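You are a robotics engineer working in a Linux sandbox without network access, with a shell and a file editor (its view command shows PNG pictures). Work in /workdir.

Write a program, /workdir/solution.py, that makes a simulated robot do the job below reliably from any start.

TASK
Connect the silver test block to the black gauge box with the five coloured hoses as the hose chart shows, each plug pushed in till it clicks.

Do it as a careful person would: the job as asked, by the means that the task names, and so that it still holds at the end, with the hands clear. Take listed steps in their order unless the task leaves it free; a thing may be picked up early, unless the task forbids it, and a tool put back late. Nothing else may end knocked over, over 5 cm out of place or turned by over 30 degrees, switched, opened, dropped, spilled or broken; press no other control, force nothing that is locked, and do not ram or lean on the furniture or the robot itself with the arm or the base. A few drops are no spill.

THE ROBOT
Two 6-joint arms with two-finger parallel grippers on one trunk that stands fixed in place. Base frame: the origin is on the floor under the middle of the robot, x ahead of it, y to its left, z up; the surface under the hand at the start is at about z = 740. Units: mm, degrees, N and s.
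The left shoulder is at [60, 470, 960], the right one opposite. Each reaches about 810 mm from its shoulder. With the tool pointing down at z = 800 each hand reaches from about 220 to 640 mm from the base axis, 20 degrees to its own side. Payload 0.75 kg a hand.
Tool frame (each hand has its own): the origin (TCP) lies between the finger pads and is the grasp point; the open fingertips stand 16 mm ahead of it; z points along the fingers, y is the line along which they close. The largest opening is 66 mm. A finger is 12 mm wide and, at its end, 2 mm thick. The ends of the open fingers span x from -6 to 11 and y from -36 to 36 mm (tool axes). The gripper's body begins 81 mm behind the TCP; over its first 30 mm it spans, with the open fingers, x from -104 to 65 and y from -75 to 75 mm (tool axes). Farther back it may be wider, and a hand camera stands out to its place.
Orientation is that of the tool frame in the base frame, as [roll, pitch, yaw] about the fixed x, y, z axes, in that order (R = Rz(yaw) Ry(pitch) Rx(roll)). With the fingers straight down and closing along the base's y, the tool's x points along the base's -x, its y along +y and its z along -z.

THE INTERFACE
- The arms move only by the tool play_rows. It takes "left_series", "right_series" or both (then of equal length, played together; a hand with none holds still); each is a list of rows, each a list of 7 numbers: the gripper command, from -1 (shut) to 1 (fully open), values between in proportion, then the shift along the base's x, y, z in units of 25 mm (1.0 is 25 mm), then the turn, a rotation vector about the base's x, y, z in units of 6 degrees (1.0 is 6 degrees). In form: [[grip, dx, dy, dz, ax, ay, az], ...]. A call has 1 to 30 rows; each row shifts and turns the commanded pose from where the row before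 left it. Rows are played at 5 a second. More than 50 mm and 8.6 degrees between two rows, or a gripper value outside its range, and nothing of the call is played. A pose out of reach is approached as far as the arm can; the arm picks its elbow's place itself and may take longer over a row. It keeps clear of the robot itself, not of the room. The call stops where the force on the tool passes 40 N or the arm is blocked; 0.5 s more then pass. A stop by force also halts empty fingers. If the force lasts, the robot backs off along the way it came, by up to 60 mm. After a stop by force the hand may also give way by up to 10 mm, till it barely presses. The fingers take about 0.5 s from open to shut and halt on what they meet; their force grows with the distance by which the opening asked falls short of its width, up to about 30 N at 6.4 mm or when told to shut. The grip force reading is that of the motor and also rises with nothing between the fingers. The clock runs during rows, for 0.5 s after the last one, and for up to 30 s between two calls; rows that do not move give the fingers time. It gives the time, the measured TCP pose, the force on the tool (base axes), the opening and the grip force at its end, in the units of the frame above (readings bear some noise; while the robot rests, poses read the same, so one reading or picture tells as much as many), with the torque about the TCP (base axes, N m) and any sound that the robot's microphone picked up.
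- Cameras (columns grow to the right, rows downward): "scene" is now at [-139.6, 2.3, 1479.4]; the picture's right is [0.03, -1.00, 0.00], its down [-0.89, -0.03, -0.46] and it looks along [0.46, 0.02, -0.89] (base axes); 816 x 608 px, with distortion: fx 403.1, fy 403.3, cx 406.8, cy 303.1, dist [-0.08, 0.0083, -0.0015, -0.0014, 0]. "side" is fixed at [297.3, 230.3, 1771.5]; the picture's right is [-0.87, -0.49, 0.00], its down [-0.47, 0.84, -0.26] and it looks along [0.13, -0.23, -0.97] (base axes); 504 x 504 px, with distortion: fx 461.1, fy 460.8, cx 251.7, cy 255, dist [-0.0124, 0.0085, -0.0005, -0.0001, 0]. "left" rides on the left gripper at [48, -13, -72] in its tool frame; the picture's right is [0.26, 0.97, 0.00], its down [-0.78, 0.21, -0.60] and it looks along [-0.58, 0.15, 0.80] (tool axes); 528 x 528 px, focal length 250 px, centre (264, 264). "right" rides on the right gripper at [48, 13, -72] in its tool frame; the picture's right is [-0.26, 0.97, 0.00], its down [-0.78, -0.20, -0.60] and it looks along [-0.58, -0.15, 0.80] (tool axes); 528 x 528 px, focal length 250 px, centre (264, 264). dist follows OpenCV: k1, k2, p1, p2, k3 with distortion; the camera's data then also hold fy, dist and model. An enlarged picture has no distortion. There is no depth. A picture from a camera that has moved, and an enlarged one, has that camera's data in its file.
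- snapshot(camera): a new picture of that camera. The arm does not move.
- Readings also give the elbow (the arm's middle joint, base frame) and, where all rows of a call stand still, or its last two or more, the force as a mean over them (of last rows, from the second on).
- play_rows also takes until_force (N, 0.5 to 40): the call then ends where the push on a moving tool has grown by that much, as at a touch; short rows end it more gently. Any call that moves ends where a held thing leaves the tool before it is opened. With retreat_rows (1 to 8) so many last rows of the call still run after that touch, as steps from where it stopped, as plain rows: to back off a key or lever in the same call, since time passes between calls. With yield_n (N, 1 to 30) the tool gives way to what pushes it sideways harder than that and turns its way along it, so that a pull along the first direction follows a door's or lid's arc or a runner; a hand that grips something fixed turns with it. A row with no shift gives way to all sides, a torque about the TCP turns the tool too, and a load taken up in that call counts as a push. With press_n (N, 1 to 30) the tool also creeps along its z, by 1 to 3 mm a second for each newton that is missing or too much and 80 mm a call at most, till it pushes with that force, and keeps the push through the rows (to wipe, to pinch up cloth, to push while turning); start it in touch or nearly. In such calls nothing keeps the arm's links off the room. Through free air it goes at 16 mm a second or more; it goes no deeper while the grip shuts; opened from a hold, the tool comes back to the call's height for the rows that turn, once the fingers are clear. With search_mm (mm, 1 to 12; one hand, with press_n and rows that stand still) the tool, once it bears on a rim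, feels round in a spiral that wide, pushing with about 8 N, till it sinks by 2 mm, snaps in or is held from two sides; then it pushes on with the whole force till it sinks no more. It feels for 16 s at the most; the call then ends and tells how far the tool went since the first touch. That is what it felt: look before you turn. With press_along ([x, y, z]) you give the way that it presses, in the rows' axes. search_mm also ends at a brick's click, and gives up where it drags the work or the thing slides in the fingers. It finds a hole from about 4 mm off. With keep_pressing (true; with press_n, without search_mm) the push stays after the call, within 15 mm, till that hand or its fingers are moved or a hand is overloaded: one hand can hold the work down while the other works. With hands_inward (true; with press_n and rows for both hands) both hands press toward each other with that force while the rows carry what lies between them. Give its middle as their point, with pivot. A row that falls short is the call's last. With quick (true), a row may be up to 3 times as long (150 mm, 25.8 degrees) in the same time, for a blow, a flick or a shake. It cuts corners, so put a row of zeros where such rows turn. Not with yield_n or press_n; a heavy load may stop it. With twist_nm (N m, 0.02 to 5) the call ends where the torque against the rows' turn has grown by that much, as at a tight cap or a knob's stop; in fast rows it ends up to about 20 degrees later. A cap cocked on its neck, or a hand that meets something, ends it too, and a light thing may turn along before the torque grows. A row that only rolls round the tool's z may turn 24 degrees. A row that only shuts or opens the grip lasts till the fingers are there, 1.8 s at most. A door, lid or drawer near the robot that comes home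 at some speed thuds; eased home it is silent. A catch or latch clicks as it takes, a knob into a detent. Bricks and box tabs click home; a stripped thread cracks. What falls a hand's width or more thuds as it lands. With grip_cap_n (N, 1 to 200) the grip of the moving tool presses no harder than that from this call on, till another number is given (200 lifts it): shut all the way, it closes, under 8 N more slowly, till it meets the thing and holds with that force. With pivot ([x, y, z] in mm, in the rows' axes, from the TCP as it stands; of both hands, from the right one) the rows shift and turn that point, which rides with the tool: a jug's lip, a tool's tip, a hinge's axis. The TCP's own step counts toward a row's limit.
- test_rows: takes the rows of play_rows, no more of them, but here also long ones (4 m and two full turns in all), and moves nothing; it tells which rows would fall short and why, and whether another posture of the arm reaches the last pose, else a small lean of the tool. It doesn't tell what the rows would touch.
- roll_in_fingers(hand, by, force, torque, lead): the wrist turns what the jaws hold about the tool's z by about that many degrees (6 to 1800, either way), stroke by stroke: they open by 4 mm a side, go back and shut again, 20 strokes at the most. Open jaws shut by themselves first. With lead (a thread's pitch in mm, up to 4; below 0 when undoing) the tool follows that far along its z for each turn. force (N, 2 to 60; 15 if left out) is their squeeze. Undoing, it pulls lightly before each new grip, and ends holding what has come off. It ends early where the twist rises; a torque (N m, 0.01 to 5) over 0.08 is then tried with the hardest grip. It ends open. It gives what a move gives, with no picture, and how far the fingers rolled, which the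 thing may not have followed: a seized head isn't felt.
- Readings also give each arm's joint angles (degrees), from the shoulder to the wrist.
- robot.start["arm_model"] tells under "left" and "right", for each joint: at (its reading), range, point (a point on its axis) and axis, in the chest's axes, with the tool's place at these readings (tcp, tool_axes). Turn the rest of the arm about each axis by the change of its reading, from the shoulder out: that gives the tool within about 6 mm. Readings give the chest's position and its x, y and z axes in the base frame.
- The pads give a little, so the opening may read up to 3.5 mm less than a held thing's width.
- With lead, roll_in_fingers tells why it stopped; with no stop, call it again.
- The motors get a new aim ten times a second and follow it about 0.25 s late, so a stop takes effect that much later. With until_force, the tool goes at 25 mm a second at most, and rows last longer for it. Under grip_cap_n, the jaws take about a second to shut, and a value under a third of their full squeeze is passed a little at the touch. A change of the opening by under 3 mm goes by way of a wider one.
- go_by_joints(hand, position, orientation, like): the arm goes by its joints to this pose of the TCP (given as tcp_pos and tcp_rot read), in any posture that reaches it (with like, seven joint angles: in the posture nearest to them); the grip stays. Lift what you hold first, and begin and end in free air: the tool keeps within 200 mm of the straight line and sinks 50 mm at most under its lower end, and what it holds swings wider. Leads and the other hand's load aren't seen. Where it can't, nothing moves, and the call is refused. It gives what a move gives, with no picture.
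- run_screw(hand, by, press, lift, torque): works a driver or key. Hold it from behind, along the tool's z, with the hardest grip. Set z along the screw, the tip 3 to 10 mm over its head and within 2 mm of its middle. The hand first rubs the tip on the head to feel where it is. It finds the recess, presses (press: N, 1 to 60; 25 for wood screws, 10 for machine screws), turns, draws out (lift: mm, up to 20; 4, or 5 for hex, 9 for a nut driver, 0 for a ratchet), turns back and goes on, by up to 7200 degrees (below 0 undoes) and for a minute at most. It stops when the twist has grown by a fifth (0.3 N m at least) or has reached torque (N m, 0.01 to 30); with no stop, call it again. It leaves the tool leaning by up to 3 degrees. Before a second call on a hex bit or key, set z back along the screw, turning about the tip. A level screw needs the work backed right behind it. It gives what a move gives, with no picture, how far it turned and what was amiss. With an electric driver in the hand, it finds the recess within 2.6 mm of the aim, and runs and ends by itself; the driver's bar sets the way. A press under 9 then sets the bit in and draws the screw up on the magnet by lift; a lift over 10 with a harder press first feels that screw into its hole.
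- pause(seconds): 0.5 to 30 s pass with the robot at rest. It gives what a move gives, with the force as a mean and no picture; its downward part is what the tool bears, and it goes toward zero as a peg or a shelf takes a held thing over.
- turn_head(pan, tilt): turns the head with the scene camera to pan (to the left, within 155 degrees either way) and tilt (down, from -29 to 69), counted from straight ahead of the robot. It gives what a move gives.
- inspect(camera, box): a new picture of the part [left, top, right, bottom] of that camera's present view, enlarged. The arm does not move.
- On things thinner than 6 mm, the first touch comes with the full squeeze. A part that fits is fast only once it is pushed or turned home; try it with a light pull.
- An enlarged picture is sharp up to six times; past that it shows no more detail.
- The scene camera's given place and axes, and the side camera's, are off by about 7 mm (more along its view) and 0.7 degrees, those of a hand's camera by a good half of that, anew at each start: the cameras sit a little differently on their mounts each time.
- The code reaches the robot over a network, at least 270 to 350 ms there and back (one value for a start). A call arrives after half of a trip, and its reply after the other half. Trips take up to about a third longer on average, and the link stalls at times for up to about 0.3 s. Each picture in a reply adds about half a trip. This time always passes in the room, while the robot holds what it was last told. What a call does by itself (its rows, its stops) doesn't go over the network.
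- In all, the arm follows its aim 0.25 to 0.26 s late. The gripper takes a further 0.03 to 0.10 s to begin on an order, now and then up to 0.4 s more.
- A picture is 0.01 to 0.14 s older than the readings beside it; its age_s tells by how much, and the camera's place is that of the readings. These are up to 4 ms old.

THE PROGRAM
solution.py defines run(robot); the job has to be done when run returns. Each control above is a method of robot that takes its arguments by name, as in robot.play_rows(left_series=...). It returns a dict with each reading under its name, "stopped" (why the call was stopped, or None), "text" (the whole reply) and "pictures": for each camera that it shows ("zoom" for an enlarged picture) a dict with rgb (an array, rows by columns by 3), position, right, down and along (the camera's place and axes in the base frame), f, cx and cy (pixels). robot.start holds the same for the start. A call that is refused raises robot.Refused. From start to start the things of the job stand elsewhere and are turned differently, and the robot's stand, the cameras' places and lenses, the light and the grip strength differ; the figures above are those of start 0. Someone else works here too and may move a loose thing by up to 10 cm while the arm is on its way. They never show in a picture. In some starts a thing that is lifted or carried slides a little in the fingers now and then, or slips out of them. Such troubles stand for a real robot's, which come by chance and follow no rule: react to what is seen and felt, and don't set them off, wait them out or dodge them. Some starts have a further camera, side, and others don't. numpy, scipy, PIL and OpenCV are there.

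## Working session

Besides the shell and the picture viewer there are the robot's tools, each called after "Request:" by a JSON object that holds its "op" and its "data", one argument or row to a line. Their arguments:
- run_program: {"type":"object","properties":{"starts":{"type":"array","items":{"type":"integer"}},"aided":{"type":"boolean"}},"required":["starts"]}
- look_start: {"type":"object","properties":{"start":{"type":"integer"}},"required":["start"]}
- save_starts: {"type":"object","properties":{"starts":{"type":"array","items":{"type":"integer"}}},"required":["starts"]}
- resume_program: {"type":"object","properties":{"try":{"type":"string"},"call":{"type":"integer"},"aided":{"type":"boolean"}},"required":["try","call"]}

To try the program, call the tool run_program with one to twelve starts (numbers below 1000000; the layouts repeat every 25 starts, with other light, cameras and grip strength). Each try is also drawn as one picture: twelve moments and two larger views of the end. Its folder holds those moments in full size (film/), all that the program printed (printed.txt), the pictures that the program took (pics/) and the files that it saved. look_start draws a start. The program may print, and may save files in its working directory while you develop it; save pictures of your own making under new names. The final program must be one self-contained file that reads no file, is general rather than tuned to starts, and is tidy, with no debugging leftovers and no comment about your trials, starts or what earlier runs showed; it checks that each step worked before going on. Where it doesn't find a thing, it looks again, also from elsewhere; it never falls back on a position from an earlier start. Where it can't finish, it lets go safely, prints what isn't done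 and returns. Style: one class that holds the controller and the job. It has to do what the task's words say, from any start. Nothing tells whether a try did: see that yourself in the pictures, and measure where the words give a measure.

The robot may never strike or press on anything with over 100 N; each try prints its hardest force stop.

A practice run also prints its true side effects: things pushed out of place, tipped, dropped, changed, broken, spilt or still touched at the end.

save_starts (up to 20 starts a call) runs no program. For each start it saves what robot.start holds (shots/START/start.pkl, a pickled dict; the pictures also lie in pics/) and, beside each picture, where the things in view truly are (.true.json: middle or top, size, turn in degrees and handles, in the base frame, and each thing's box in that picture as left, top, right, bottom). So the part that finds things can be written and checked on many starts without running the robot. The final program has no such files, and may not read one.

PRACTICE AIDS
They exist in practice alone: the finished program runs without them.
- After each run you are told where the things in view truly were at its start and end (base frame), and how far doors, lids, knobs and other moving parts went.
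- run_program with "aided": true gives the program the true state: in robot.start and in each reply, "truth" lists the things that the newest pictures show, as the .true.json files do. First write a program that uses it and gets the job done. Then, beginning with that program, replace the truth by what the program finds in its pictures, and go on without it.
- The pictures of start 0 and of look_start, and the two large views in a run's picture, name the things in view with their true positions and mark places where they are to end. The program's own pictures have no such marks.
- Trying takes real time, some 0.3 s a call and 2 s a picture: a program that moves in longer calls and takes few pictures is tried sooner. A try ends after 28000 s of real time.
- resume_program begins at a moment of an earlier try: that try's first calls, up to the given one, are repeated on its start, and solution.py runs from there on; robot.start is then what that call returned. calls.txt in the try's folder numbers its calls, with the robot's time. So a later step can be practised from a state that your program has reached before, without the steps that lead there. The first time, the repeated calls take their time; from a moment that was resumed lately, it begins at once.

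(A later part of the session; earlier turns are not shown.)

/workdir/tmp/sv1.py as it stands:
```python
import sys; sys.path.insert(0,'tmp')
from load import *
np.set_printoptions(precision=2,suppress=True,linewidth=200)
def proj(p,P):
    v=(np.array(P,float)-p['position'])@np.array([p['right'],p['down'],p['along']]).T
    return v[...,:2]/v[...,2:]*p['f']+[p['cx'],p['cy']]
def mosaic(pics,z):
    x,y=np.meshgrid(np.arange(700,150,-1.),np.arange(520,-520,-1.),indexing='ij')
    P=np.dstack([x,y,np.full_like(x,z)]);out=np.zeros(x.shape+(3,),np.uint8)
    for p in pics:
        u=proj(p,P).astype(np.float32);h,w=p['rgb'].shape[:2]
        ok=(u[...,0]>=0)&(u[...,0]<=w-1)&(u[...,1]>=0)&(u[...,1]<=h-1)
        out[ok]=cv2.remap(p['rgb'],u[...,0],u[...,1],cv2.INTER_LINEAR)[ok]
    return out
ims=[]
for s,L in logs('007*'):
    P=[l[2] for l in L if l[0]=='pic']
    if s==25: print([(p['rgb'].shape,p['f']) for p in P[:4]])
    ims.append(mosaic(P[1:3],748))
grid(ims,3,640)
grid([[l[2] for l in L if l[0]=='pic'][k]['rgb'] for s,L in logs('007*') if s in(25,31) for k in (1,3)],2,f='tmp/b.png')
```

View /workdir/tmp/a.png

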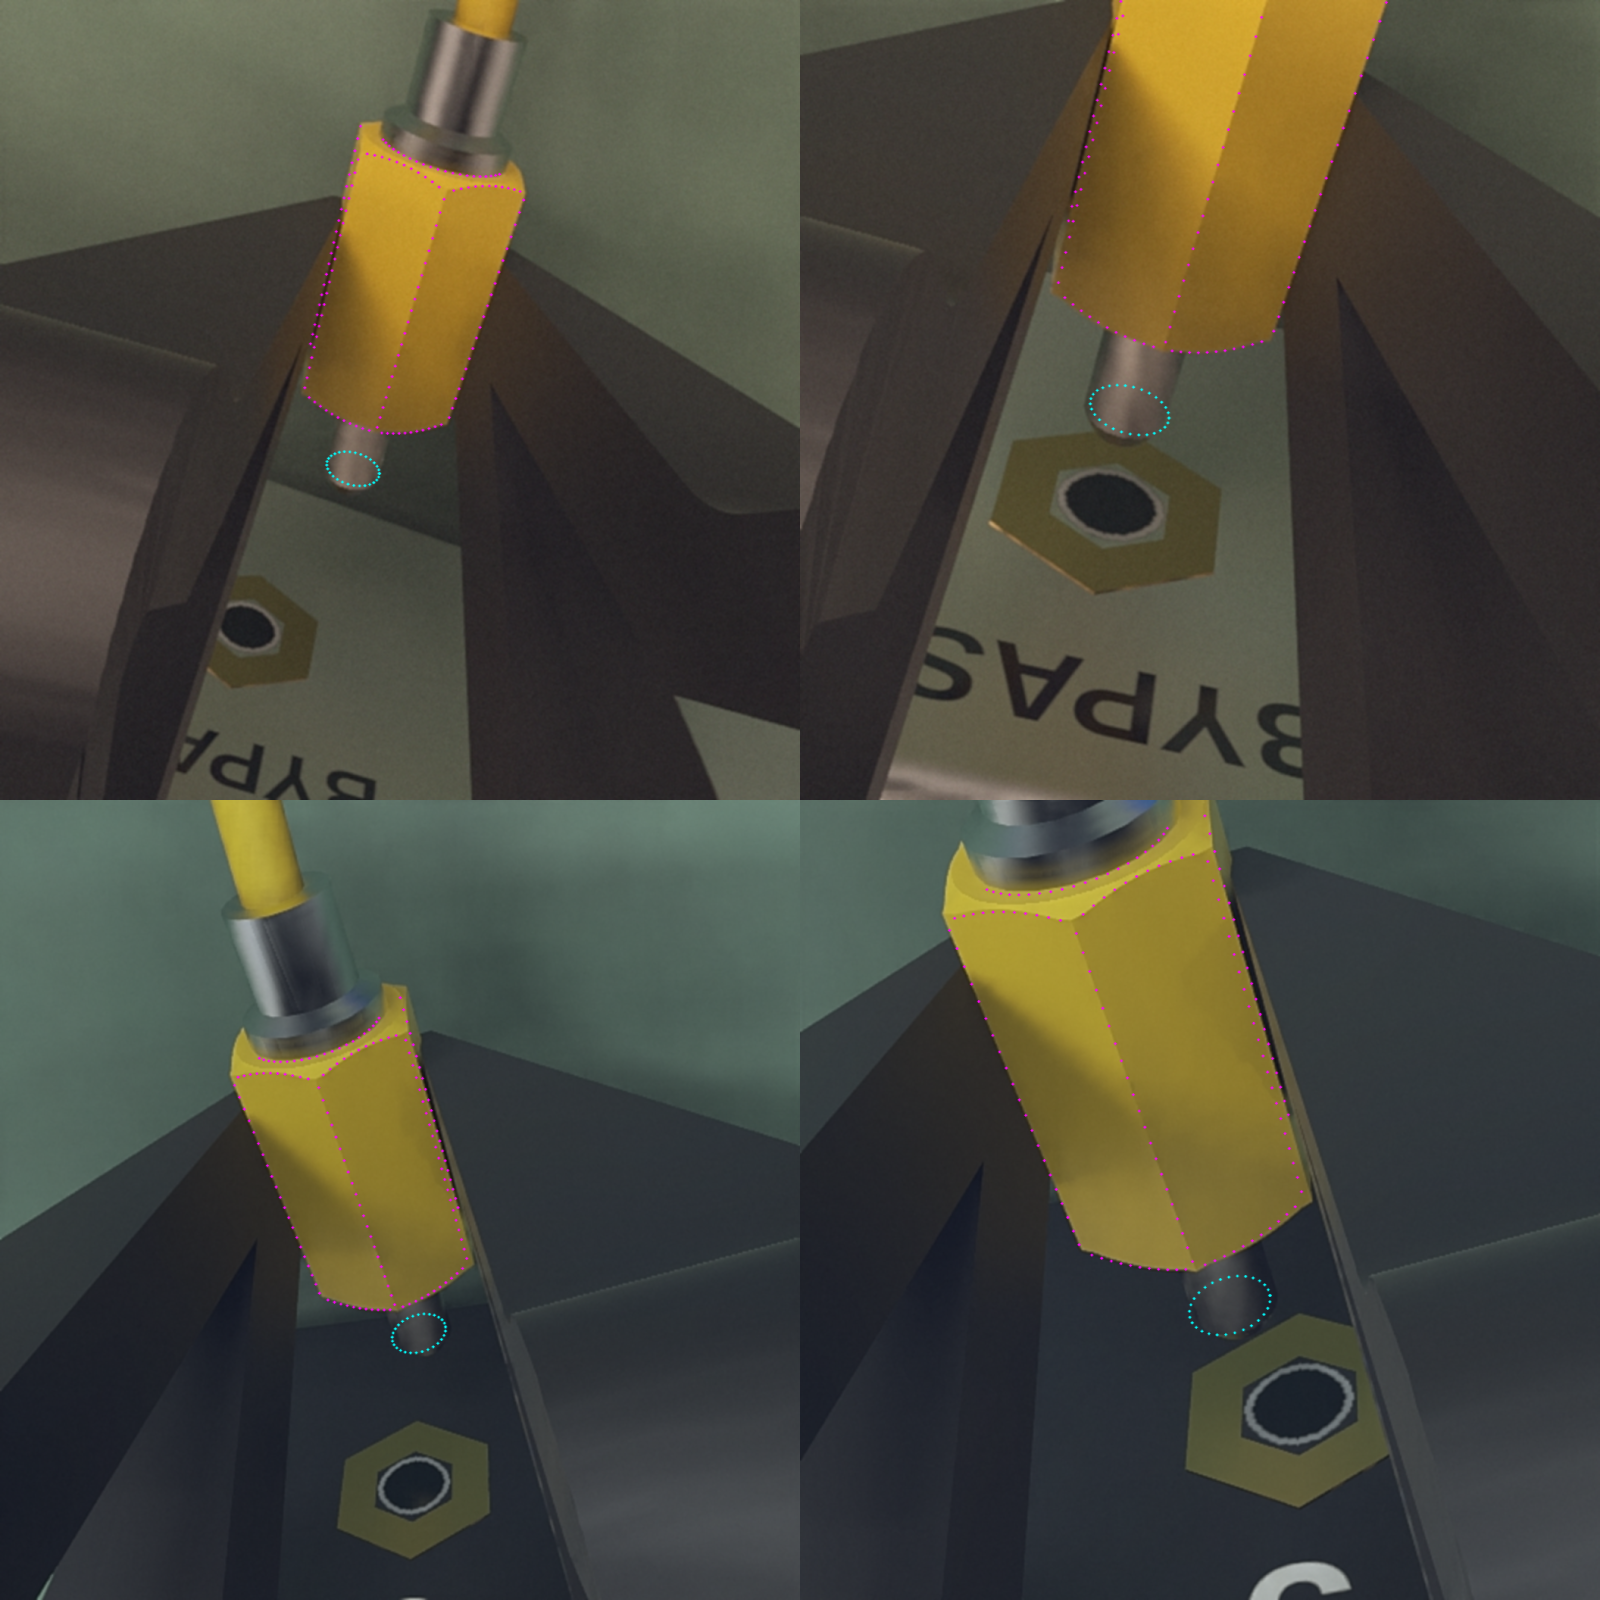

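```bash
cd /workdir; cat > tmp/tr2.py <<'E'
import json,glob,numpy as np
for s in range(25):
    P={}
    for f in glob.glob(f'shots/{s}/pics/*.true.json'):
        for t in json.load(open(f))['things']:
            if 'plug' in t['name']: P[t['name'][0],t['centre'][1]>0]=t['centre']
    print('%2d'%s,' '.join('%s:'%c+'/'.join(('%3d,%4d'%tuple(P[c,k][:2]) if (c,k) in P else '   ?    ') for k in (True,False)) for c in 'gwrby'))
E
python3 tmp/tr2.py; python3 tmp/sv1.py
```

```text
 0 g:274, 238/268,-310 w:327, 304/329,-244 r:402, 232/397,-317 b:413, 317/413,-231 y:458, 235/441,-313
 1 g:289, 185/319,-362 w:366, 260/353,-288 r:379, 193/391,-355 b:507, 206/425,-326 y:462, 229/462,-319
 2 g:218, 351/232,-197 w:304, 320/290,-219 r:335, 236/263,-307 b:364, 340/363,-208 y:427, 368/394,-179
 3 g:245, 258/237,-290 w:312, 345/289,-203 r:344, 295/355,-252 b:381, 368/380,-180 y:413, 330/413,-219
 4 g:283, 336/308,-212 w:343, 407/321,-141 r:493, 376/374,-152 b:413, 363/426,-182 y:512, 307/645,-225
 5 g:287, 315/290,-233 w:319, 342/344,-205 r:387, 336/382,-212 b:421, 354/421,-195 y:463, 330/463,-219
 6 g:232, 393/230,-155 w:290, 391/278,-157 r:329, 380/329,-169 b:364, 386/363,-162 y:506, 323/466,-224
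 7 g:313, 198/313,-349 w:266, 237/362,-298 r:377, 268/404,-280 b:418, 297/493,-238 y:478, 225/506,-318
 8 g:223, 331/243,-217 w:295, 358/277,-189 r:327, 328/326,-220 b:370, 358/372,-190 y:471, 245/584,-291
 9 g:232, 274/234,-274 w:301, 310/429,-222 r:310, 223/374,-319 b:366, 291/385,-258 y:407, 191/291,-341
10 g:282, 194/249,-349 w:225, 279/258,-251 r:339, 252/364,-295 b:368, 322/370,-226 y:422, 279/416,-269
11 g:263, 409/273,-139 w:346, 390/311,-157 r:416, 415/382,-131 b:401, 302/283,-232 y:485, 321/413,-223
12 g:244, 398/239,-150 w:310, 395/280,-152 r:264, 294/254,-254 b:366, 390/361,-158 y:407, 366/398,-182
13 g:242, 293/245,-255 w:281, 321/304,-226 r:305, 240/324,-307 b:370, 302/367,-246 y:432, 292/417,-256
14 g:247, 303/225,-243 w:335, 223/403,-320 r:188, 227/304,-299 b:375, 311/367,-228 y:418, 308/414,-240
15 g:227, 206/234,-342 w:293, 167/270,-381 r:343, 226/333,-322 b:380, 270/368,-278 y:411, 191/405,-357
16 g:275, 260/256,-282 w:230, 329/286,-202 r:317, 320/322,-228 b:382, 341/366,-207 y:413, 282/420,-266
17 g:237, 367/222,-181 w:313, 366/297,-182 r:399, 282/375,-255 b:370, 361/373,-187 y:427, 348/427,-200
18 g:280,  71/292,-472 w:343, 127/264,-412 r:392, 137/361,-410 b:426, 207/415,-341 y:497, 193/473,-355
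19 g:214, 371/216,-177 w:275, 297/286,-251 r:321, 328/334,-220 b:378, 352/370,-196 y:440, 205/543,-333
20 g:281, 279/312,-268 w:327, 353/317,-195 r:378, 368/368,-180 b:421, 333/410,-215 y:466, 283/486,-265
21 g:316, 115/265,-431 w:337, 212/321,-336 r:376, 135/332,-411 b:417, 210/420,-338 y:488, 129/400,-412
22 g:244, 159/230,-389 w:274, 268/250,-279 r:329, 277/457,-250 b:374, 313/404,-227 y:385, 258/383,-290
23 g:356, 111/316,-435 w:270, 155/277,-393 r:386, 199/382,-349 b:425, 208/422,-340 y:492, 180/474,-367
24 g:247, 376/244,-172 w:366, 427/297,-117 r:304, 333/282,-215 b:467, 341/441,-206 y:389, 368/492,-166
[((608, 816, 3), 408.7), ((606, 816, 3), 1130.4), ((606, 816, 3), 1079.3), ((606, 816, 3), 1040.2)]
```

View /workdir/tmp/a.png

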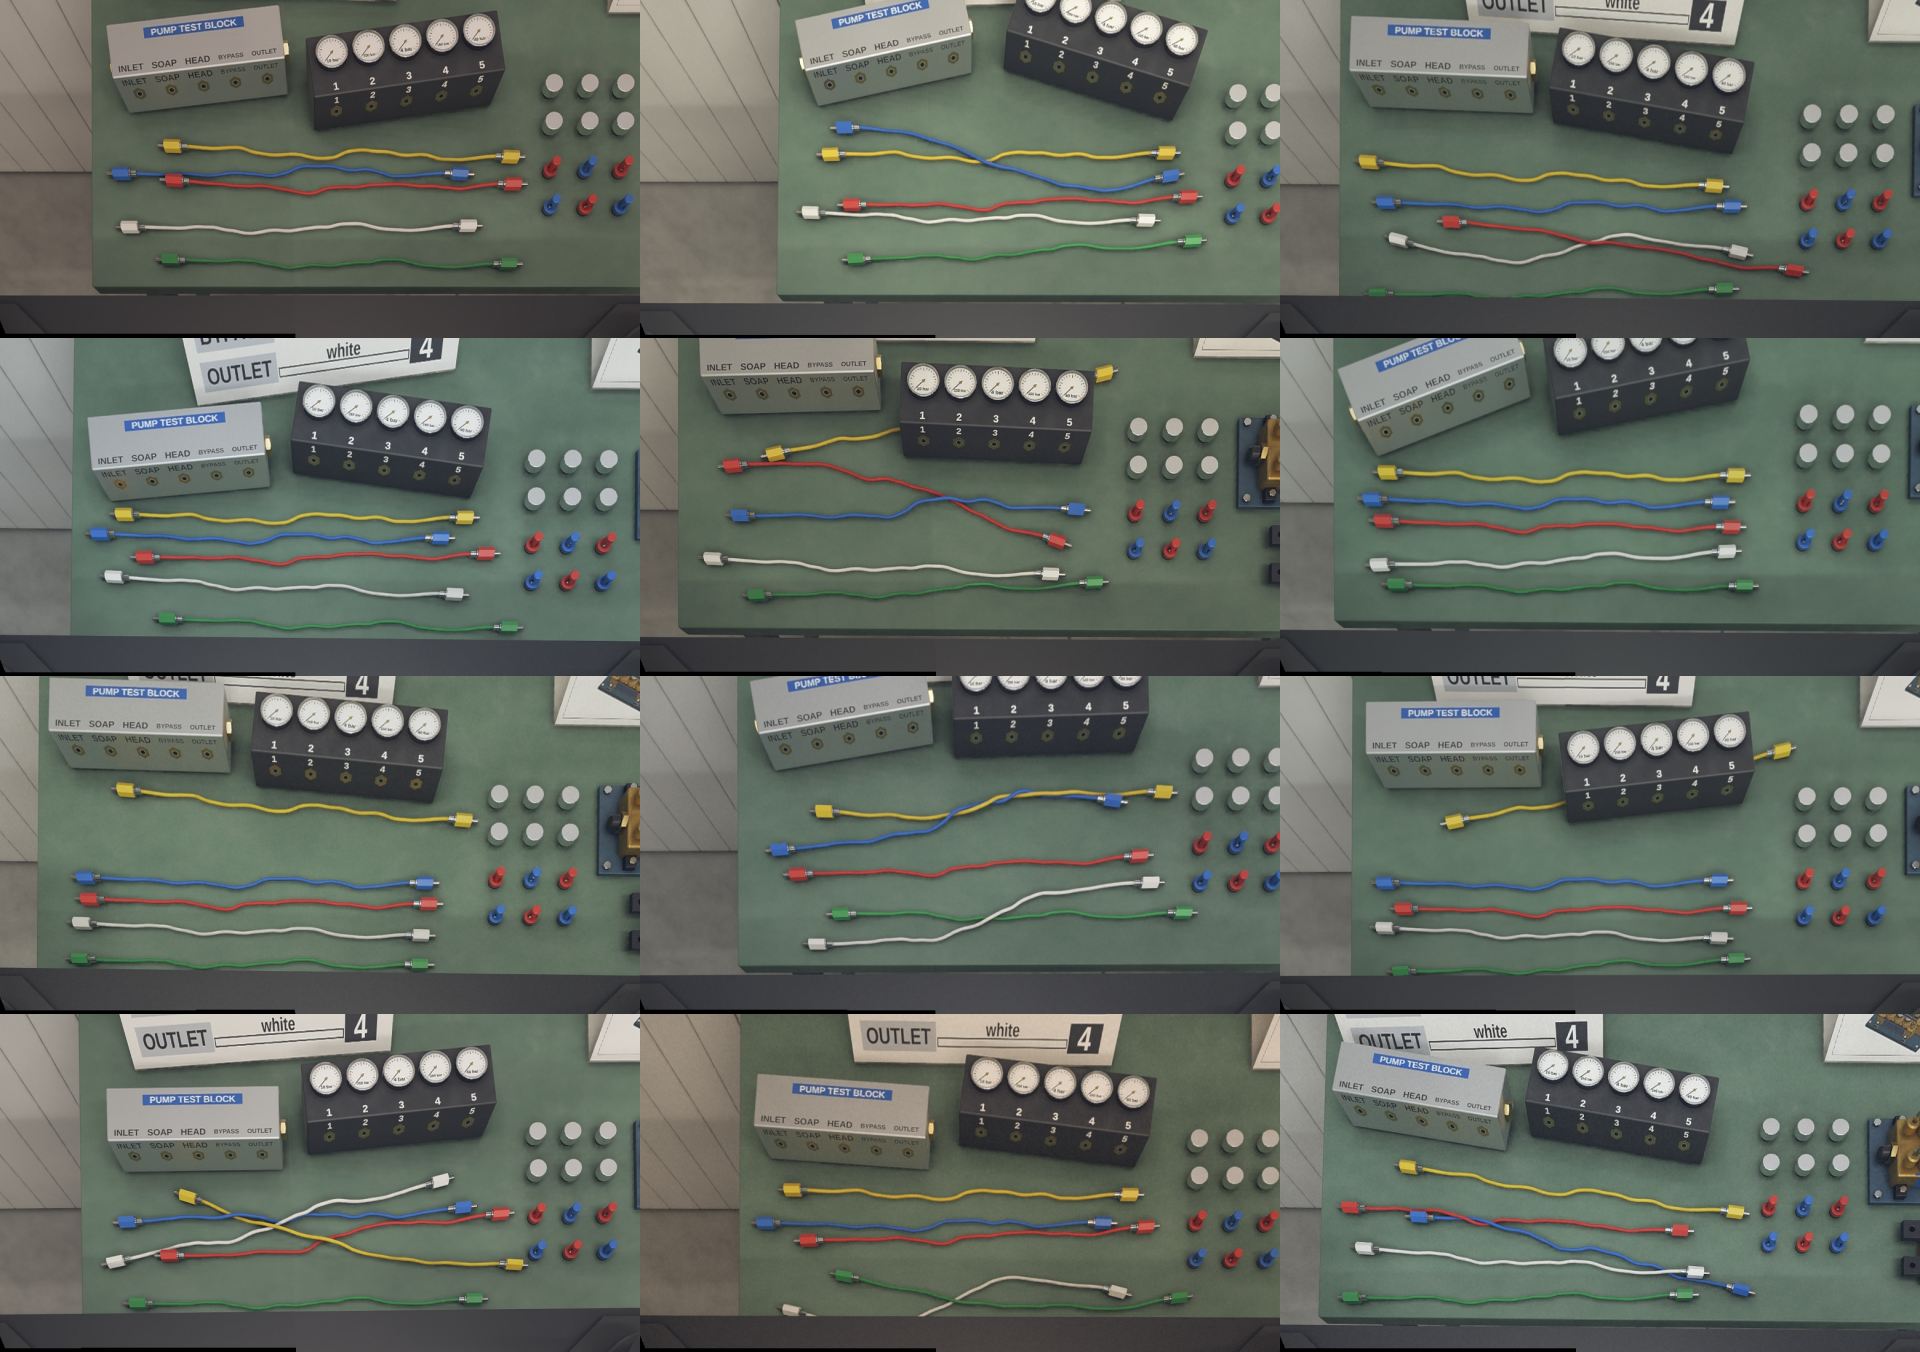

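```bash
cd /workdir; ls tmp runs shots
```

```text
runs:
003_start4
004_start0
005_start0
005_start1
005_start2
006_start0
007_start25
007_start26
007_start27
007_start28
007_start29
007_start30
007_start31
007_start32
007_start33
007_start34
007_start35
007_start36
008_start39
009_start0
010_start0
011_start0
012_start0
013_start0
014_start0
015_start0
016_start0
017_start0
018_start0
018_start1

shots:
0
1
10
11
12
13
14
15
16
17
18
19
2
20
21
22
23
24
3
4
5
6
7
8
9

tmp:
a.png
an1.py
an2.py
an3.py
an4.py
an5.py
an6.py
an7.py
b.png
base.py
base2.py
base3.py
cmd.py
col.py
f1.pkl
f1.py
f2.py
f3.py
f4.py
f5.py
f6.py
g1.py
g2.py
g3.py
g4.py
geo.py
k1.py
k2.py
k3.py
k4.py
k5.py
kin.py
load.py
m.py
m0.png
m18.png
m9.png
mont.py
reach.py
sv1.py
t1.py
t2.py
t3.py
t4.py
t5.py
t6.py
t7.py
tr.py
tr2.py
vis.py
```

```bash
cd /workdir; cat tmp/vis.py; cat tmp/base3.py; cat tmp/kin.py
```

```text
import numpy as np, cv2
from scipy.spatial.transform import Rotation as Rot
from scipy import ndimage
np.set_printoptions(precision=2,suppress=True,linewidth=200)
def ramp(x,a,b): return np.clip((x-a)/(b-a),0,1)
class View:
    def __init__(s,p,cast=None):
        s.rgb=p['rgb'].astype(np.float32); s.pos=np.array(p['position'],float)
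        s.R=Rot.from_matrix(np.array([p['right'],p['down'],p['along']]).T).as_matrix()
        s.f=p['f']; s.c=np.array([p['cx'],p['cy']])-0.5
        l=np.log(np.maximum(cv2.GaussianBlur(s.rgb,(0,0),1.0)-np.float32([0,2,11]),8))
        a,b,s.l=l[...,0]-l[...,1],l[...,2]-l[...,1],l[...,1]
        if cast is None:
            m=(a+b<-0.25)&(a<-0.02)&(b<-0.1)&(s.l>3.8); f=np.c_[a[m],b[m]]; cast=np.median(f,0)
            for i in range(3): cast=np.median(f[np.linalg.norm(f-cast,axis=1)<0.08],0)
        s.cast=cast; s.a,s.b=a-cast[0],b-cast[1]
        m=np.hypot(s.a,s.b)<0.06
        s.l=s.l-(np.percentile(s.l[m],70) if m.sum()>500 else 4.6)
    def like(s,c):
        a,b=s.a,s.b
        if c=='red': m=ramp(a,.45,.8)*ramp(b,-.35,-.2)
        if c=='yellow': m=ramp(-b,.35,.7)*ramp(a,.55,.42)
        if c=='green': m=ramp(-.8*a-.6*b,.06,.26)*ramp(a,0,-.08)
        if c=='blue': m=ramp(-.55*a+.83*b,.3,.52)
        if c=='white': m=ramp(np.hypot(a-.15,b-.15),.17,.1)*ramp(s.l,-.45,0.05)
        return m.astype(np.float32)
    def project(s,P):
        v=(P-s.pos)@s.R
        return v[...,:2]/v[...,2:]*s.f+s.c
    def sample(s,u,img=None):
        u=u.astype(np.float32)
        return cv2.remap(s.rgb if img is None else img,u[...,0],u[...,1],cv2.INTER_LINEAR,borderMode=cv2.BORDER_REPLICATE)
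    def ray(s,u):
        d=s.R@np.r_[(np.array(u)-s.c)/s.f,1]; return d/np.linalg.norm(d)
def plug_edges(eye,L=13.4,r0=7.25,k=0.56,rc0=5.97,a=7.5):
    """x: towards pin. returns points, tangents, outward (0 for inner edges), kind"""
    P=[];T=[];K=[];O=[]
    rc=a/np.cos(np.pi/6)
    ang=np.pi/3*np.arange(6)
    n=np.c_[0*ang,np.cos(ang),np.sin(ang)]; t=np.c_[0*ang,-np.sin(ang),np.cos(ang)]
    vis=n@eye>a
    X=np.array([1.,0,0])
    for i in range(6):
        j=(i+1)%6
        if vis[i] or vis[j]:
            for x in np.linspace(-12,12,21):
                P.append(a*n[i]+t[i]*rc/2+X*x);T.append(X);K.append(0 if vis[i] and vis[j] else 1);O.append((n[i]+n[j])*K[-1])
        if n[i]@eye>a+0.15*np.linalg.norm(eye):
            for sg in(1,-1):
                for w in np.linspace(-3.6,3.6,11):
                    rho=np.hypot(a,w)
                    P.append(a*n[i]+t[i]*w+X*sg*(L-(rho-r0)*k));T.append(t[i]-X*sg*k*w/rho);K.append(2 if sg>0 else 3);O.append(X*(sg>0))
    for b in np.arctan2(eye[2],eye[1])+np.linspace(-1.1,1.1,21):
        P.append([-L,rc0*np.cos(b),rc0*np.sin(b)]);T.append([0,-np.sin(b),np.cos(b)]);K.append(4);O.append(-X)
    return np.array(P),np.array(T),np.array(O),np.array(K)
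def socket_edges(eye,Ro=10.05,Ri=5.0):
    P=[];T=[];O=[];K=[]
    for i in range(6):
        n=np.array([0,np.cos(i*np.pi/3),np.sin(i*np.pi/3)]);t=np.cross([1,0,0],n)
        for r,sg,m in((Ro,1,12),(Ri,-1,6)):
            for w in np.linspace(-.4,.4,m):
                P.append(n*r*.866+t*w*r);T.append(t);O.append(n*sg);K.append(int(sg<0))
    return np.array(P),np.array(T),np.array(O),np.array(K)
def draw(v,P,col=(255,0,255),im=None,k=1):
    if im is None: im=cv2.resize(np.clip(v.rgb,0,255).astype('uint8'),None,fx=k,fy=k,interpolation=cv2.INTER_CUBIC)
    for u in v.project(P): cv2.circle(im,tuple(np.round(((u+.5)*k-.5)*8).astype(int)),10,col,-1,cv2.LINE_AA,3)
    return im
def search(v,P,T,O,span,M):
    u=v.project(P); t=v.project(P+0.1*T)-u; t/=np.linalg.norm(t,axis=1)[:,None]
    n=np.c_[-t[:,1],t[:,0]]
    side=np.sign(((v.project(P+0.1*O)-u)*n).sum(1)); n[side<0]*=-1
    s=np.arange(-span-5,span+6.)
    g=u[:,None]+s[None,:,None]*n[:,None]
    prof=sum(v.sample(g+k*t[:,None]) for k in(-3,-1.5,0,1.5,3))/5
    m=sum(v.sample(g+k*t[:,None],M) for k in(-2,0,2))/3
    G=np.linalg.norm(ndimage.gaussian_filter1d(prof,1.0,axis=1,order=1,mode='nearest'),axis=2)
    mi,mo=(np.roll(m,3,1)+np.roll(m,4,1))/2,(np.roll(m,-3,1)+np.roll(m,-4,1))/2
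    S=G/(G+1.5)*np.where(side[:,None]!=0,np.clip(1.5*(mi-mo),0,1),np.minimum(mi,mo)*(span<10))
    peak=(G>=np.roll(G,1,1))&(G>=np.roll(G,-1,1))&(abs(s)<=span)
    S=S*peak
    j=np.clip((S*(1-0.5*(s/(span+6))**2)).argmax(1),1,len(s)-2); i=np.arange(len(P))
    a,b,c=G[i,j-1],G[i,j],G[i,j+1]
    off=s[j]+np.clip(0.5*(a-c)/np.minimum(a-2*b+c,-1e-6),-.5,.5)
    h,w=v.rgb.shape[:2]
    ins=(u[:,0]>3)&(u[:,1]>3)&(u[:,0]<w-4)&(u[:,1]<h-4)
    return u+off[:,None]*n,n,S[i,j]*ins
def fit(v,model,M,p,R,sig,spans=(14,8,4,3),start=None):
    p0,R0=p.copy(),R.copy()
    if start: p,R=start
    for span in spans:
        P,T,O,K=model(R.T@(v.pos-p))
        q,n,w=search(v,P@R.T+p,T@R.T,O@R.T,span,M)
        for it in range(5):
            def res(d): return ((v.project(P@(R@Rot.from_rotvec(d[3:]).as_matrix()).T+p+R0@d[:3])-q)*n).sum(1)
            r=res(np.zeros(6)); J=np.array([(res(e*1e-4)-r)/1e-4 for e in np.eye(6)]).T
            c=max(0.5,span/6)
            W=w/(1+(r/c)**2)/c**2*0.3
            d0=np.r_[R0.T@(p-p0),Rot.from_matrix(R0.T@R).as_rotvec()]
            H=J.T@(J*W[:,None])+np.diag(1/sig**2)
            d=-np.linalg.solve(H,J.T@(W*r)+d0/sig**2)
            p=p+R0@d[:3];R=R@Rot.from_rotvec(d[3:]).as_matrix()
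    r=res(np.zeros(6))
    return p,R,float(np.mean(w/(1+(r/0.8)**2))),dict(P=P,K=K,r=r,w=w,q=q,n=n,sd=np.sqrt(np.diag(np.linalg.inv(H))))
def pose(r,h):
    return np.array(r[h+'_tcp_pos'],float), Rot.from_euler('xyz',r[h+'_tcp_rot'],degrees=True).as_matrix()
def tool_view(p,h,cast=None):
    v=View(p,cast); s=-1 if h=='left' else 1
    v.pos=np.array([48,13*s,-72.])
    v.R=Rot.from_matrix(np.array([[-.26*s,.97,0],[-.78,-.205*s,-.6],[-.58,-.15*s,.8]]).T).as_matrix()
    return v
def find_socket(v,p,R,model,hide=None):
    """p,R: guess, x into the box"""
    M=(-v.b/0.35).astype(np.float32)
    u0=v.project(p); ang=np.pi/6+np.pi/3*np.arange(6)
    def hexa(r): return v.project(p+np.c_[0*ang,r*np.cos(ang),r*np.sin(ang)]@R.T)-u0
    n=int(abs(hexa(14)).max())+2; T=[]
    for r in (13,10,5):
        t=np.zeros((2*n+1,2*n+1),np.float32); cv2.fillConvexPoly(t,np.round(hexa(r)+n).astype(np.int32),1); T.append(t)
    ring=T[1]-T[2]; Y=np.clip(M,-1,2.5); W=np.ones_like(Y) if hide is None else 1-hide
    def mean(k): return cv2.filter2D(Y*W,-1,k/k.sum(),borderType=cv2.BORDER_CONSTANT)/(cv2.filter2D(W,-1,k/k.sum(),borderType=cv2.BORDER_CONSTANT)+.05)
    S=np.minimum(mean(ring)-mean(T[0]-T[1]),mean(ring)-mean(T[2]))
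    j,i=np.unravel_index(S.argmax(),S.shape)
    p=v.pos+v.ray((i,j))*np.linalg.norm(p-v.pos)
    return fit(v,model,M,p,R,np.r_[8,8,8,np.radians([4,5,5])],spans=(16,10,6,4,3))
import pickle
PLAY=np.radians([0.15,1.15,0.43,0.17,0.26,0.17])
STIFF=np.array([200,100,190,100,120,60.])
H=('left','right')
def down(yaw,pitch=0):
    return (Rot.from_euler('z',yaw,degrees=True)*Rot.from_euler('y',pitch,degrees=True)).as_matrix()@np.diag([-1.,1,-1])
class X:
    def __init__(s,robot):
        s.robot=robot; s.r=robot.start; s.grip={h:(1 if s.r[h+'_finger_gap']>40 else -1) for h in H}
        s.arm={h:Arm(s.r['arm_model'][h],np.array([0,0,960.])) for h in H}
        s.z={h:np.zeros(6) for h in H}; s.now={h:pose(s.r,h) for h in H}
        s.f=open('dbg.txt','w'); s.log=[]
    def P(s,*a): print(*a,file=s.f,flush=True)
    def q(s,h):
        return s.arm[h].ik(*s.now[h],np.radians(np.array(s.r[h+'_joint angles'])[s.arm[h].k]))
    def show(s,tag,hs=H):
        r=s.r
        s.P(tag,r['t'],[l for l in r['text'].split('\n') if not l.startswith(('left','right','chest','head','t:','stops so'))],*[(r[h+'_tcp_pos'],r[h+'_tcp_rot'],'F',r[h+'_ft_force'],r[h+'_finger_gap']) for h in hs])
        s.log.append((tag,dict(s.z),{k:v for k,v in r.items() if k!='pictures'}))
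    def pic(s,cam,box=None):
        r=s.robot.inspect(camera=cam,box=box) if box else s.robot.snapshot(camera=cam)
        p=list(r['pictures'].values())[0]
        s.log.append(('pic',cam,p,{k:v for k,v in s.r.items() if k!='pictures'},r.get('truth')))
        return p
    def play(s,tag,rows,**kw):
        s.r=s.robot.play_rows(**{h+'_series':[[float(x) for x in r] for r in v] for h,v in rows.items()},**kw)
        s.now={h:pose(s.r,h) for h in H}; s.show(tag,rows)
    def gripper(s,g,**kw):
        s.grip.update(g); s.play('grip',{h:[[g[h],0,0,0,0,0,0]]*2 for h in g},**kw)
    def go(s,tg,step=30,force=None,rest=2,contact=False,**kw):
        n=1;rows={};st={}
        for h,(p,R) in tg.items():
            p0,R0=s.now[h]
            n=max(n,int(np.ceil(np.linalg.norm(np.array(p)-p0)/step)),int(np.ceil(np.degrees(Rot.from_matrix(R@R0.T).magnitude())/6)))
        for h,(p,R) in tg.items():
            A=s.arm[h];p0,R0=s.now[h]; p=np.array(p,float); z=s.z[h]
            rv=Rot.from_matrix(R@R0.T).as_rotvec()
            qs=[s.q(h)]
            for i in range(1,n+1): qs.append(A.ik(p0+(p-p0)*i/n,Rot.from_rotvec(rv*i/n).as_matrix()@R0,qs[-1]))
            path=[qs[0]+z]; z=np.clip(z,-PLAY,PLAY)
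            for i in range(n):
                d=qs[i+1]-qs[i]
                z=np.where(abs(d)*n>np.radians(0.04),PLAY*np.sign(d),z)
                if i==0 and force is None: path.append(qs[0]+z)
                path.append(qs[i+1]+z)
            if force is not None:
                load=A.fk(qs[-1])[2][:3].T@force/1000/STIFF
                extra=s.z[h]-np.clip(s.z[h],-PLAY,PLAY)
                path=[path[0]]+[q+extra+(load-extra)*(i+1)/n for i,q in enumerate(path[1:])]
            c=[A.fk(q)[:2] for q in path]
            rows[h]=[[s.grip[h],*((b[0]-a[0])/25),*(Rot.from_matrix(b[1]@a[1].T).as_rotvec(degrees=True)/6)] for a,b in zip(c,c[1:])]+[[s.grip[h],0,0,0,0,0,0]]*rest
            st[h]=(qs[0],path[-1],z)
        s.play('go',rows,**kw)
        for h,(q0,aim,z) in st.items():
            q=s.q(h)
            moved=(q-q0)*np.sign(z)>np.radians(0.1)
            s.z[h]=np.zeros(6) if s.r['stopped'] else aim-q if contact else np.where(moved,z,np.clip(aim-q,-PLAY,PLAY))
            s.P('      err',h,np.array(tg[h][0])-s.now[h][0],'dq',np.degrees(q-q0),'slack',np.degrees(aim-q-z))
    def save(s): pickle.dump(s.log,open('log.pkl','wb'))
import numpy as np
from scipy.spatial.transform import Rotation as Rot
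class Arm:
    def __init__(s,m,chest):
        k=[i for i in range(7) if np.linalg.norm(m['axis'][i])>0.5]
        s.k=k
        s.at=np.radians(np.array(m['at'])[k]); s.pt=np.array(m['point'])[k]+chest
        ax=np.array(m['axis'])[k]; s.ax=ax/np.linalg.norm(ax,axis=1)[:,None]
        s.tcp=np.array(m['tcp'])+chest; s.R=Rot.from_matrix(np.array(m['tool_axes']).T).as_matrix()
    def fk(s,q):
        R=np.eye(3);t=np.zeros(3);A=[];P=[]
        for a,p,d in zip(s.ax,s.pt,q-s.at):
            A.append(R@a);P.append(R@p+t)
            Q=Rot.from_rotvec(a*d).as_matrix()
            t=t+R@(p-Q@p);R=R@Q
        p=R@s.tcp+t
        A=np.array(A);P=np.array(P)
        return p,R@s.R,np.vstack([np.cross(A,p-P).T,A.T])
    def ik(s,p,R,q):
        q=q.copy()
        for i in range(30):
            p0,R0,J=s.fk(q)
            e=np.r_[p-p0,Rot.from_matrix(R@R0.T).as_rotvec()]
            dq=np.linalg.solve(J,e); q+=dq*min(1,0.3/max(1e-9,abs(dq).max()))
            if abs(dq).max()<1e-6:break
        return q
```

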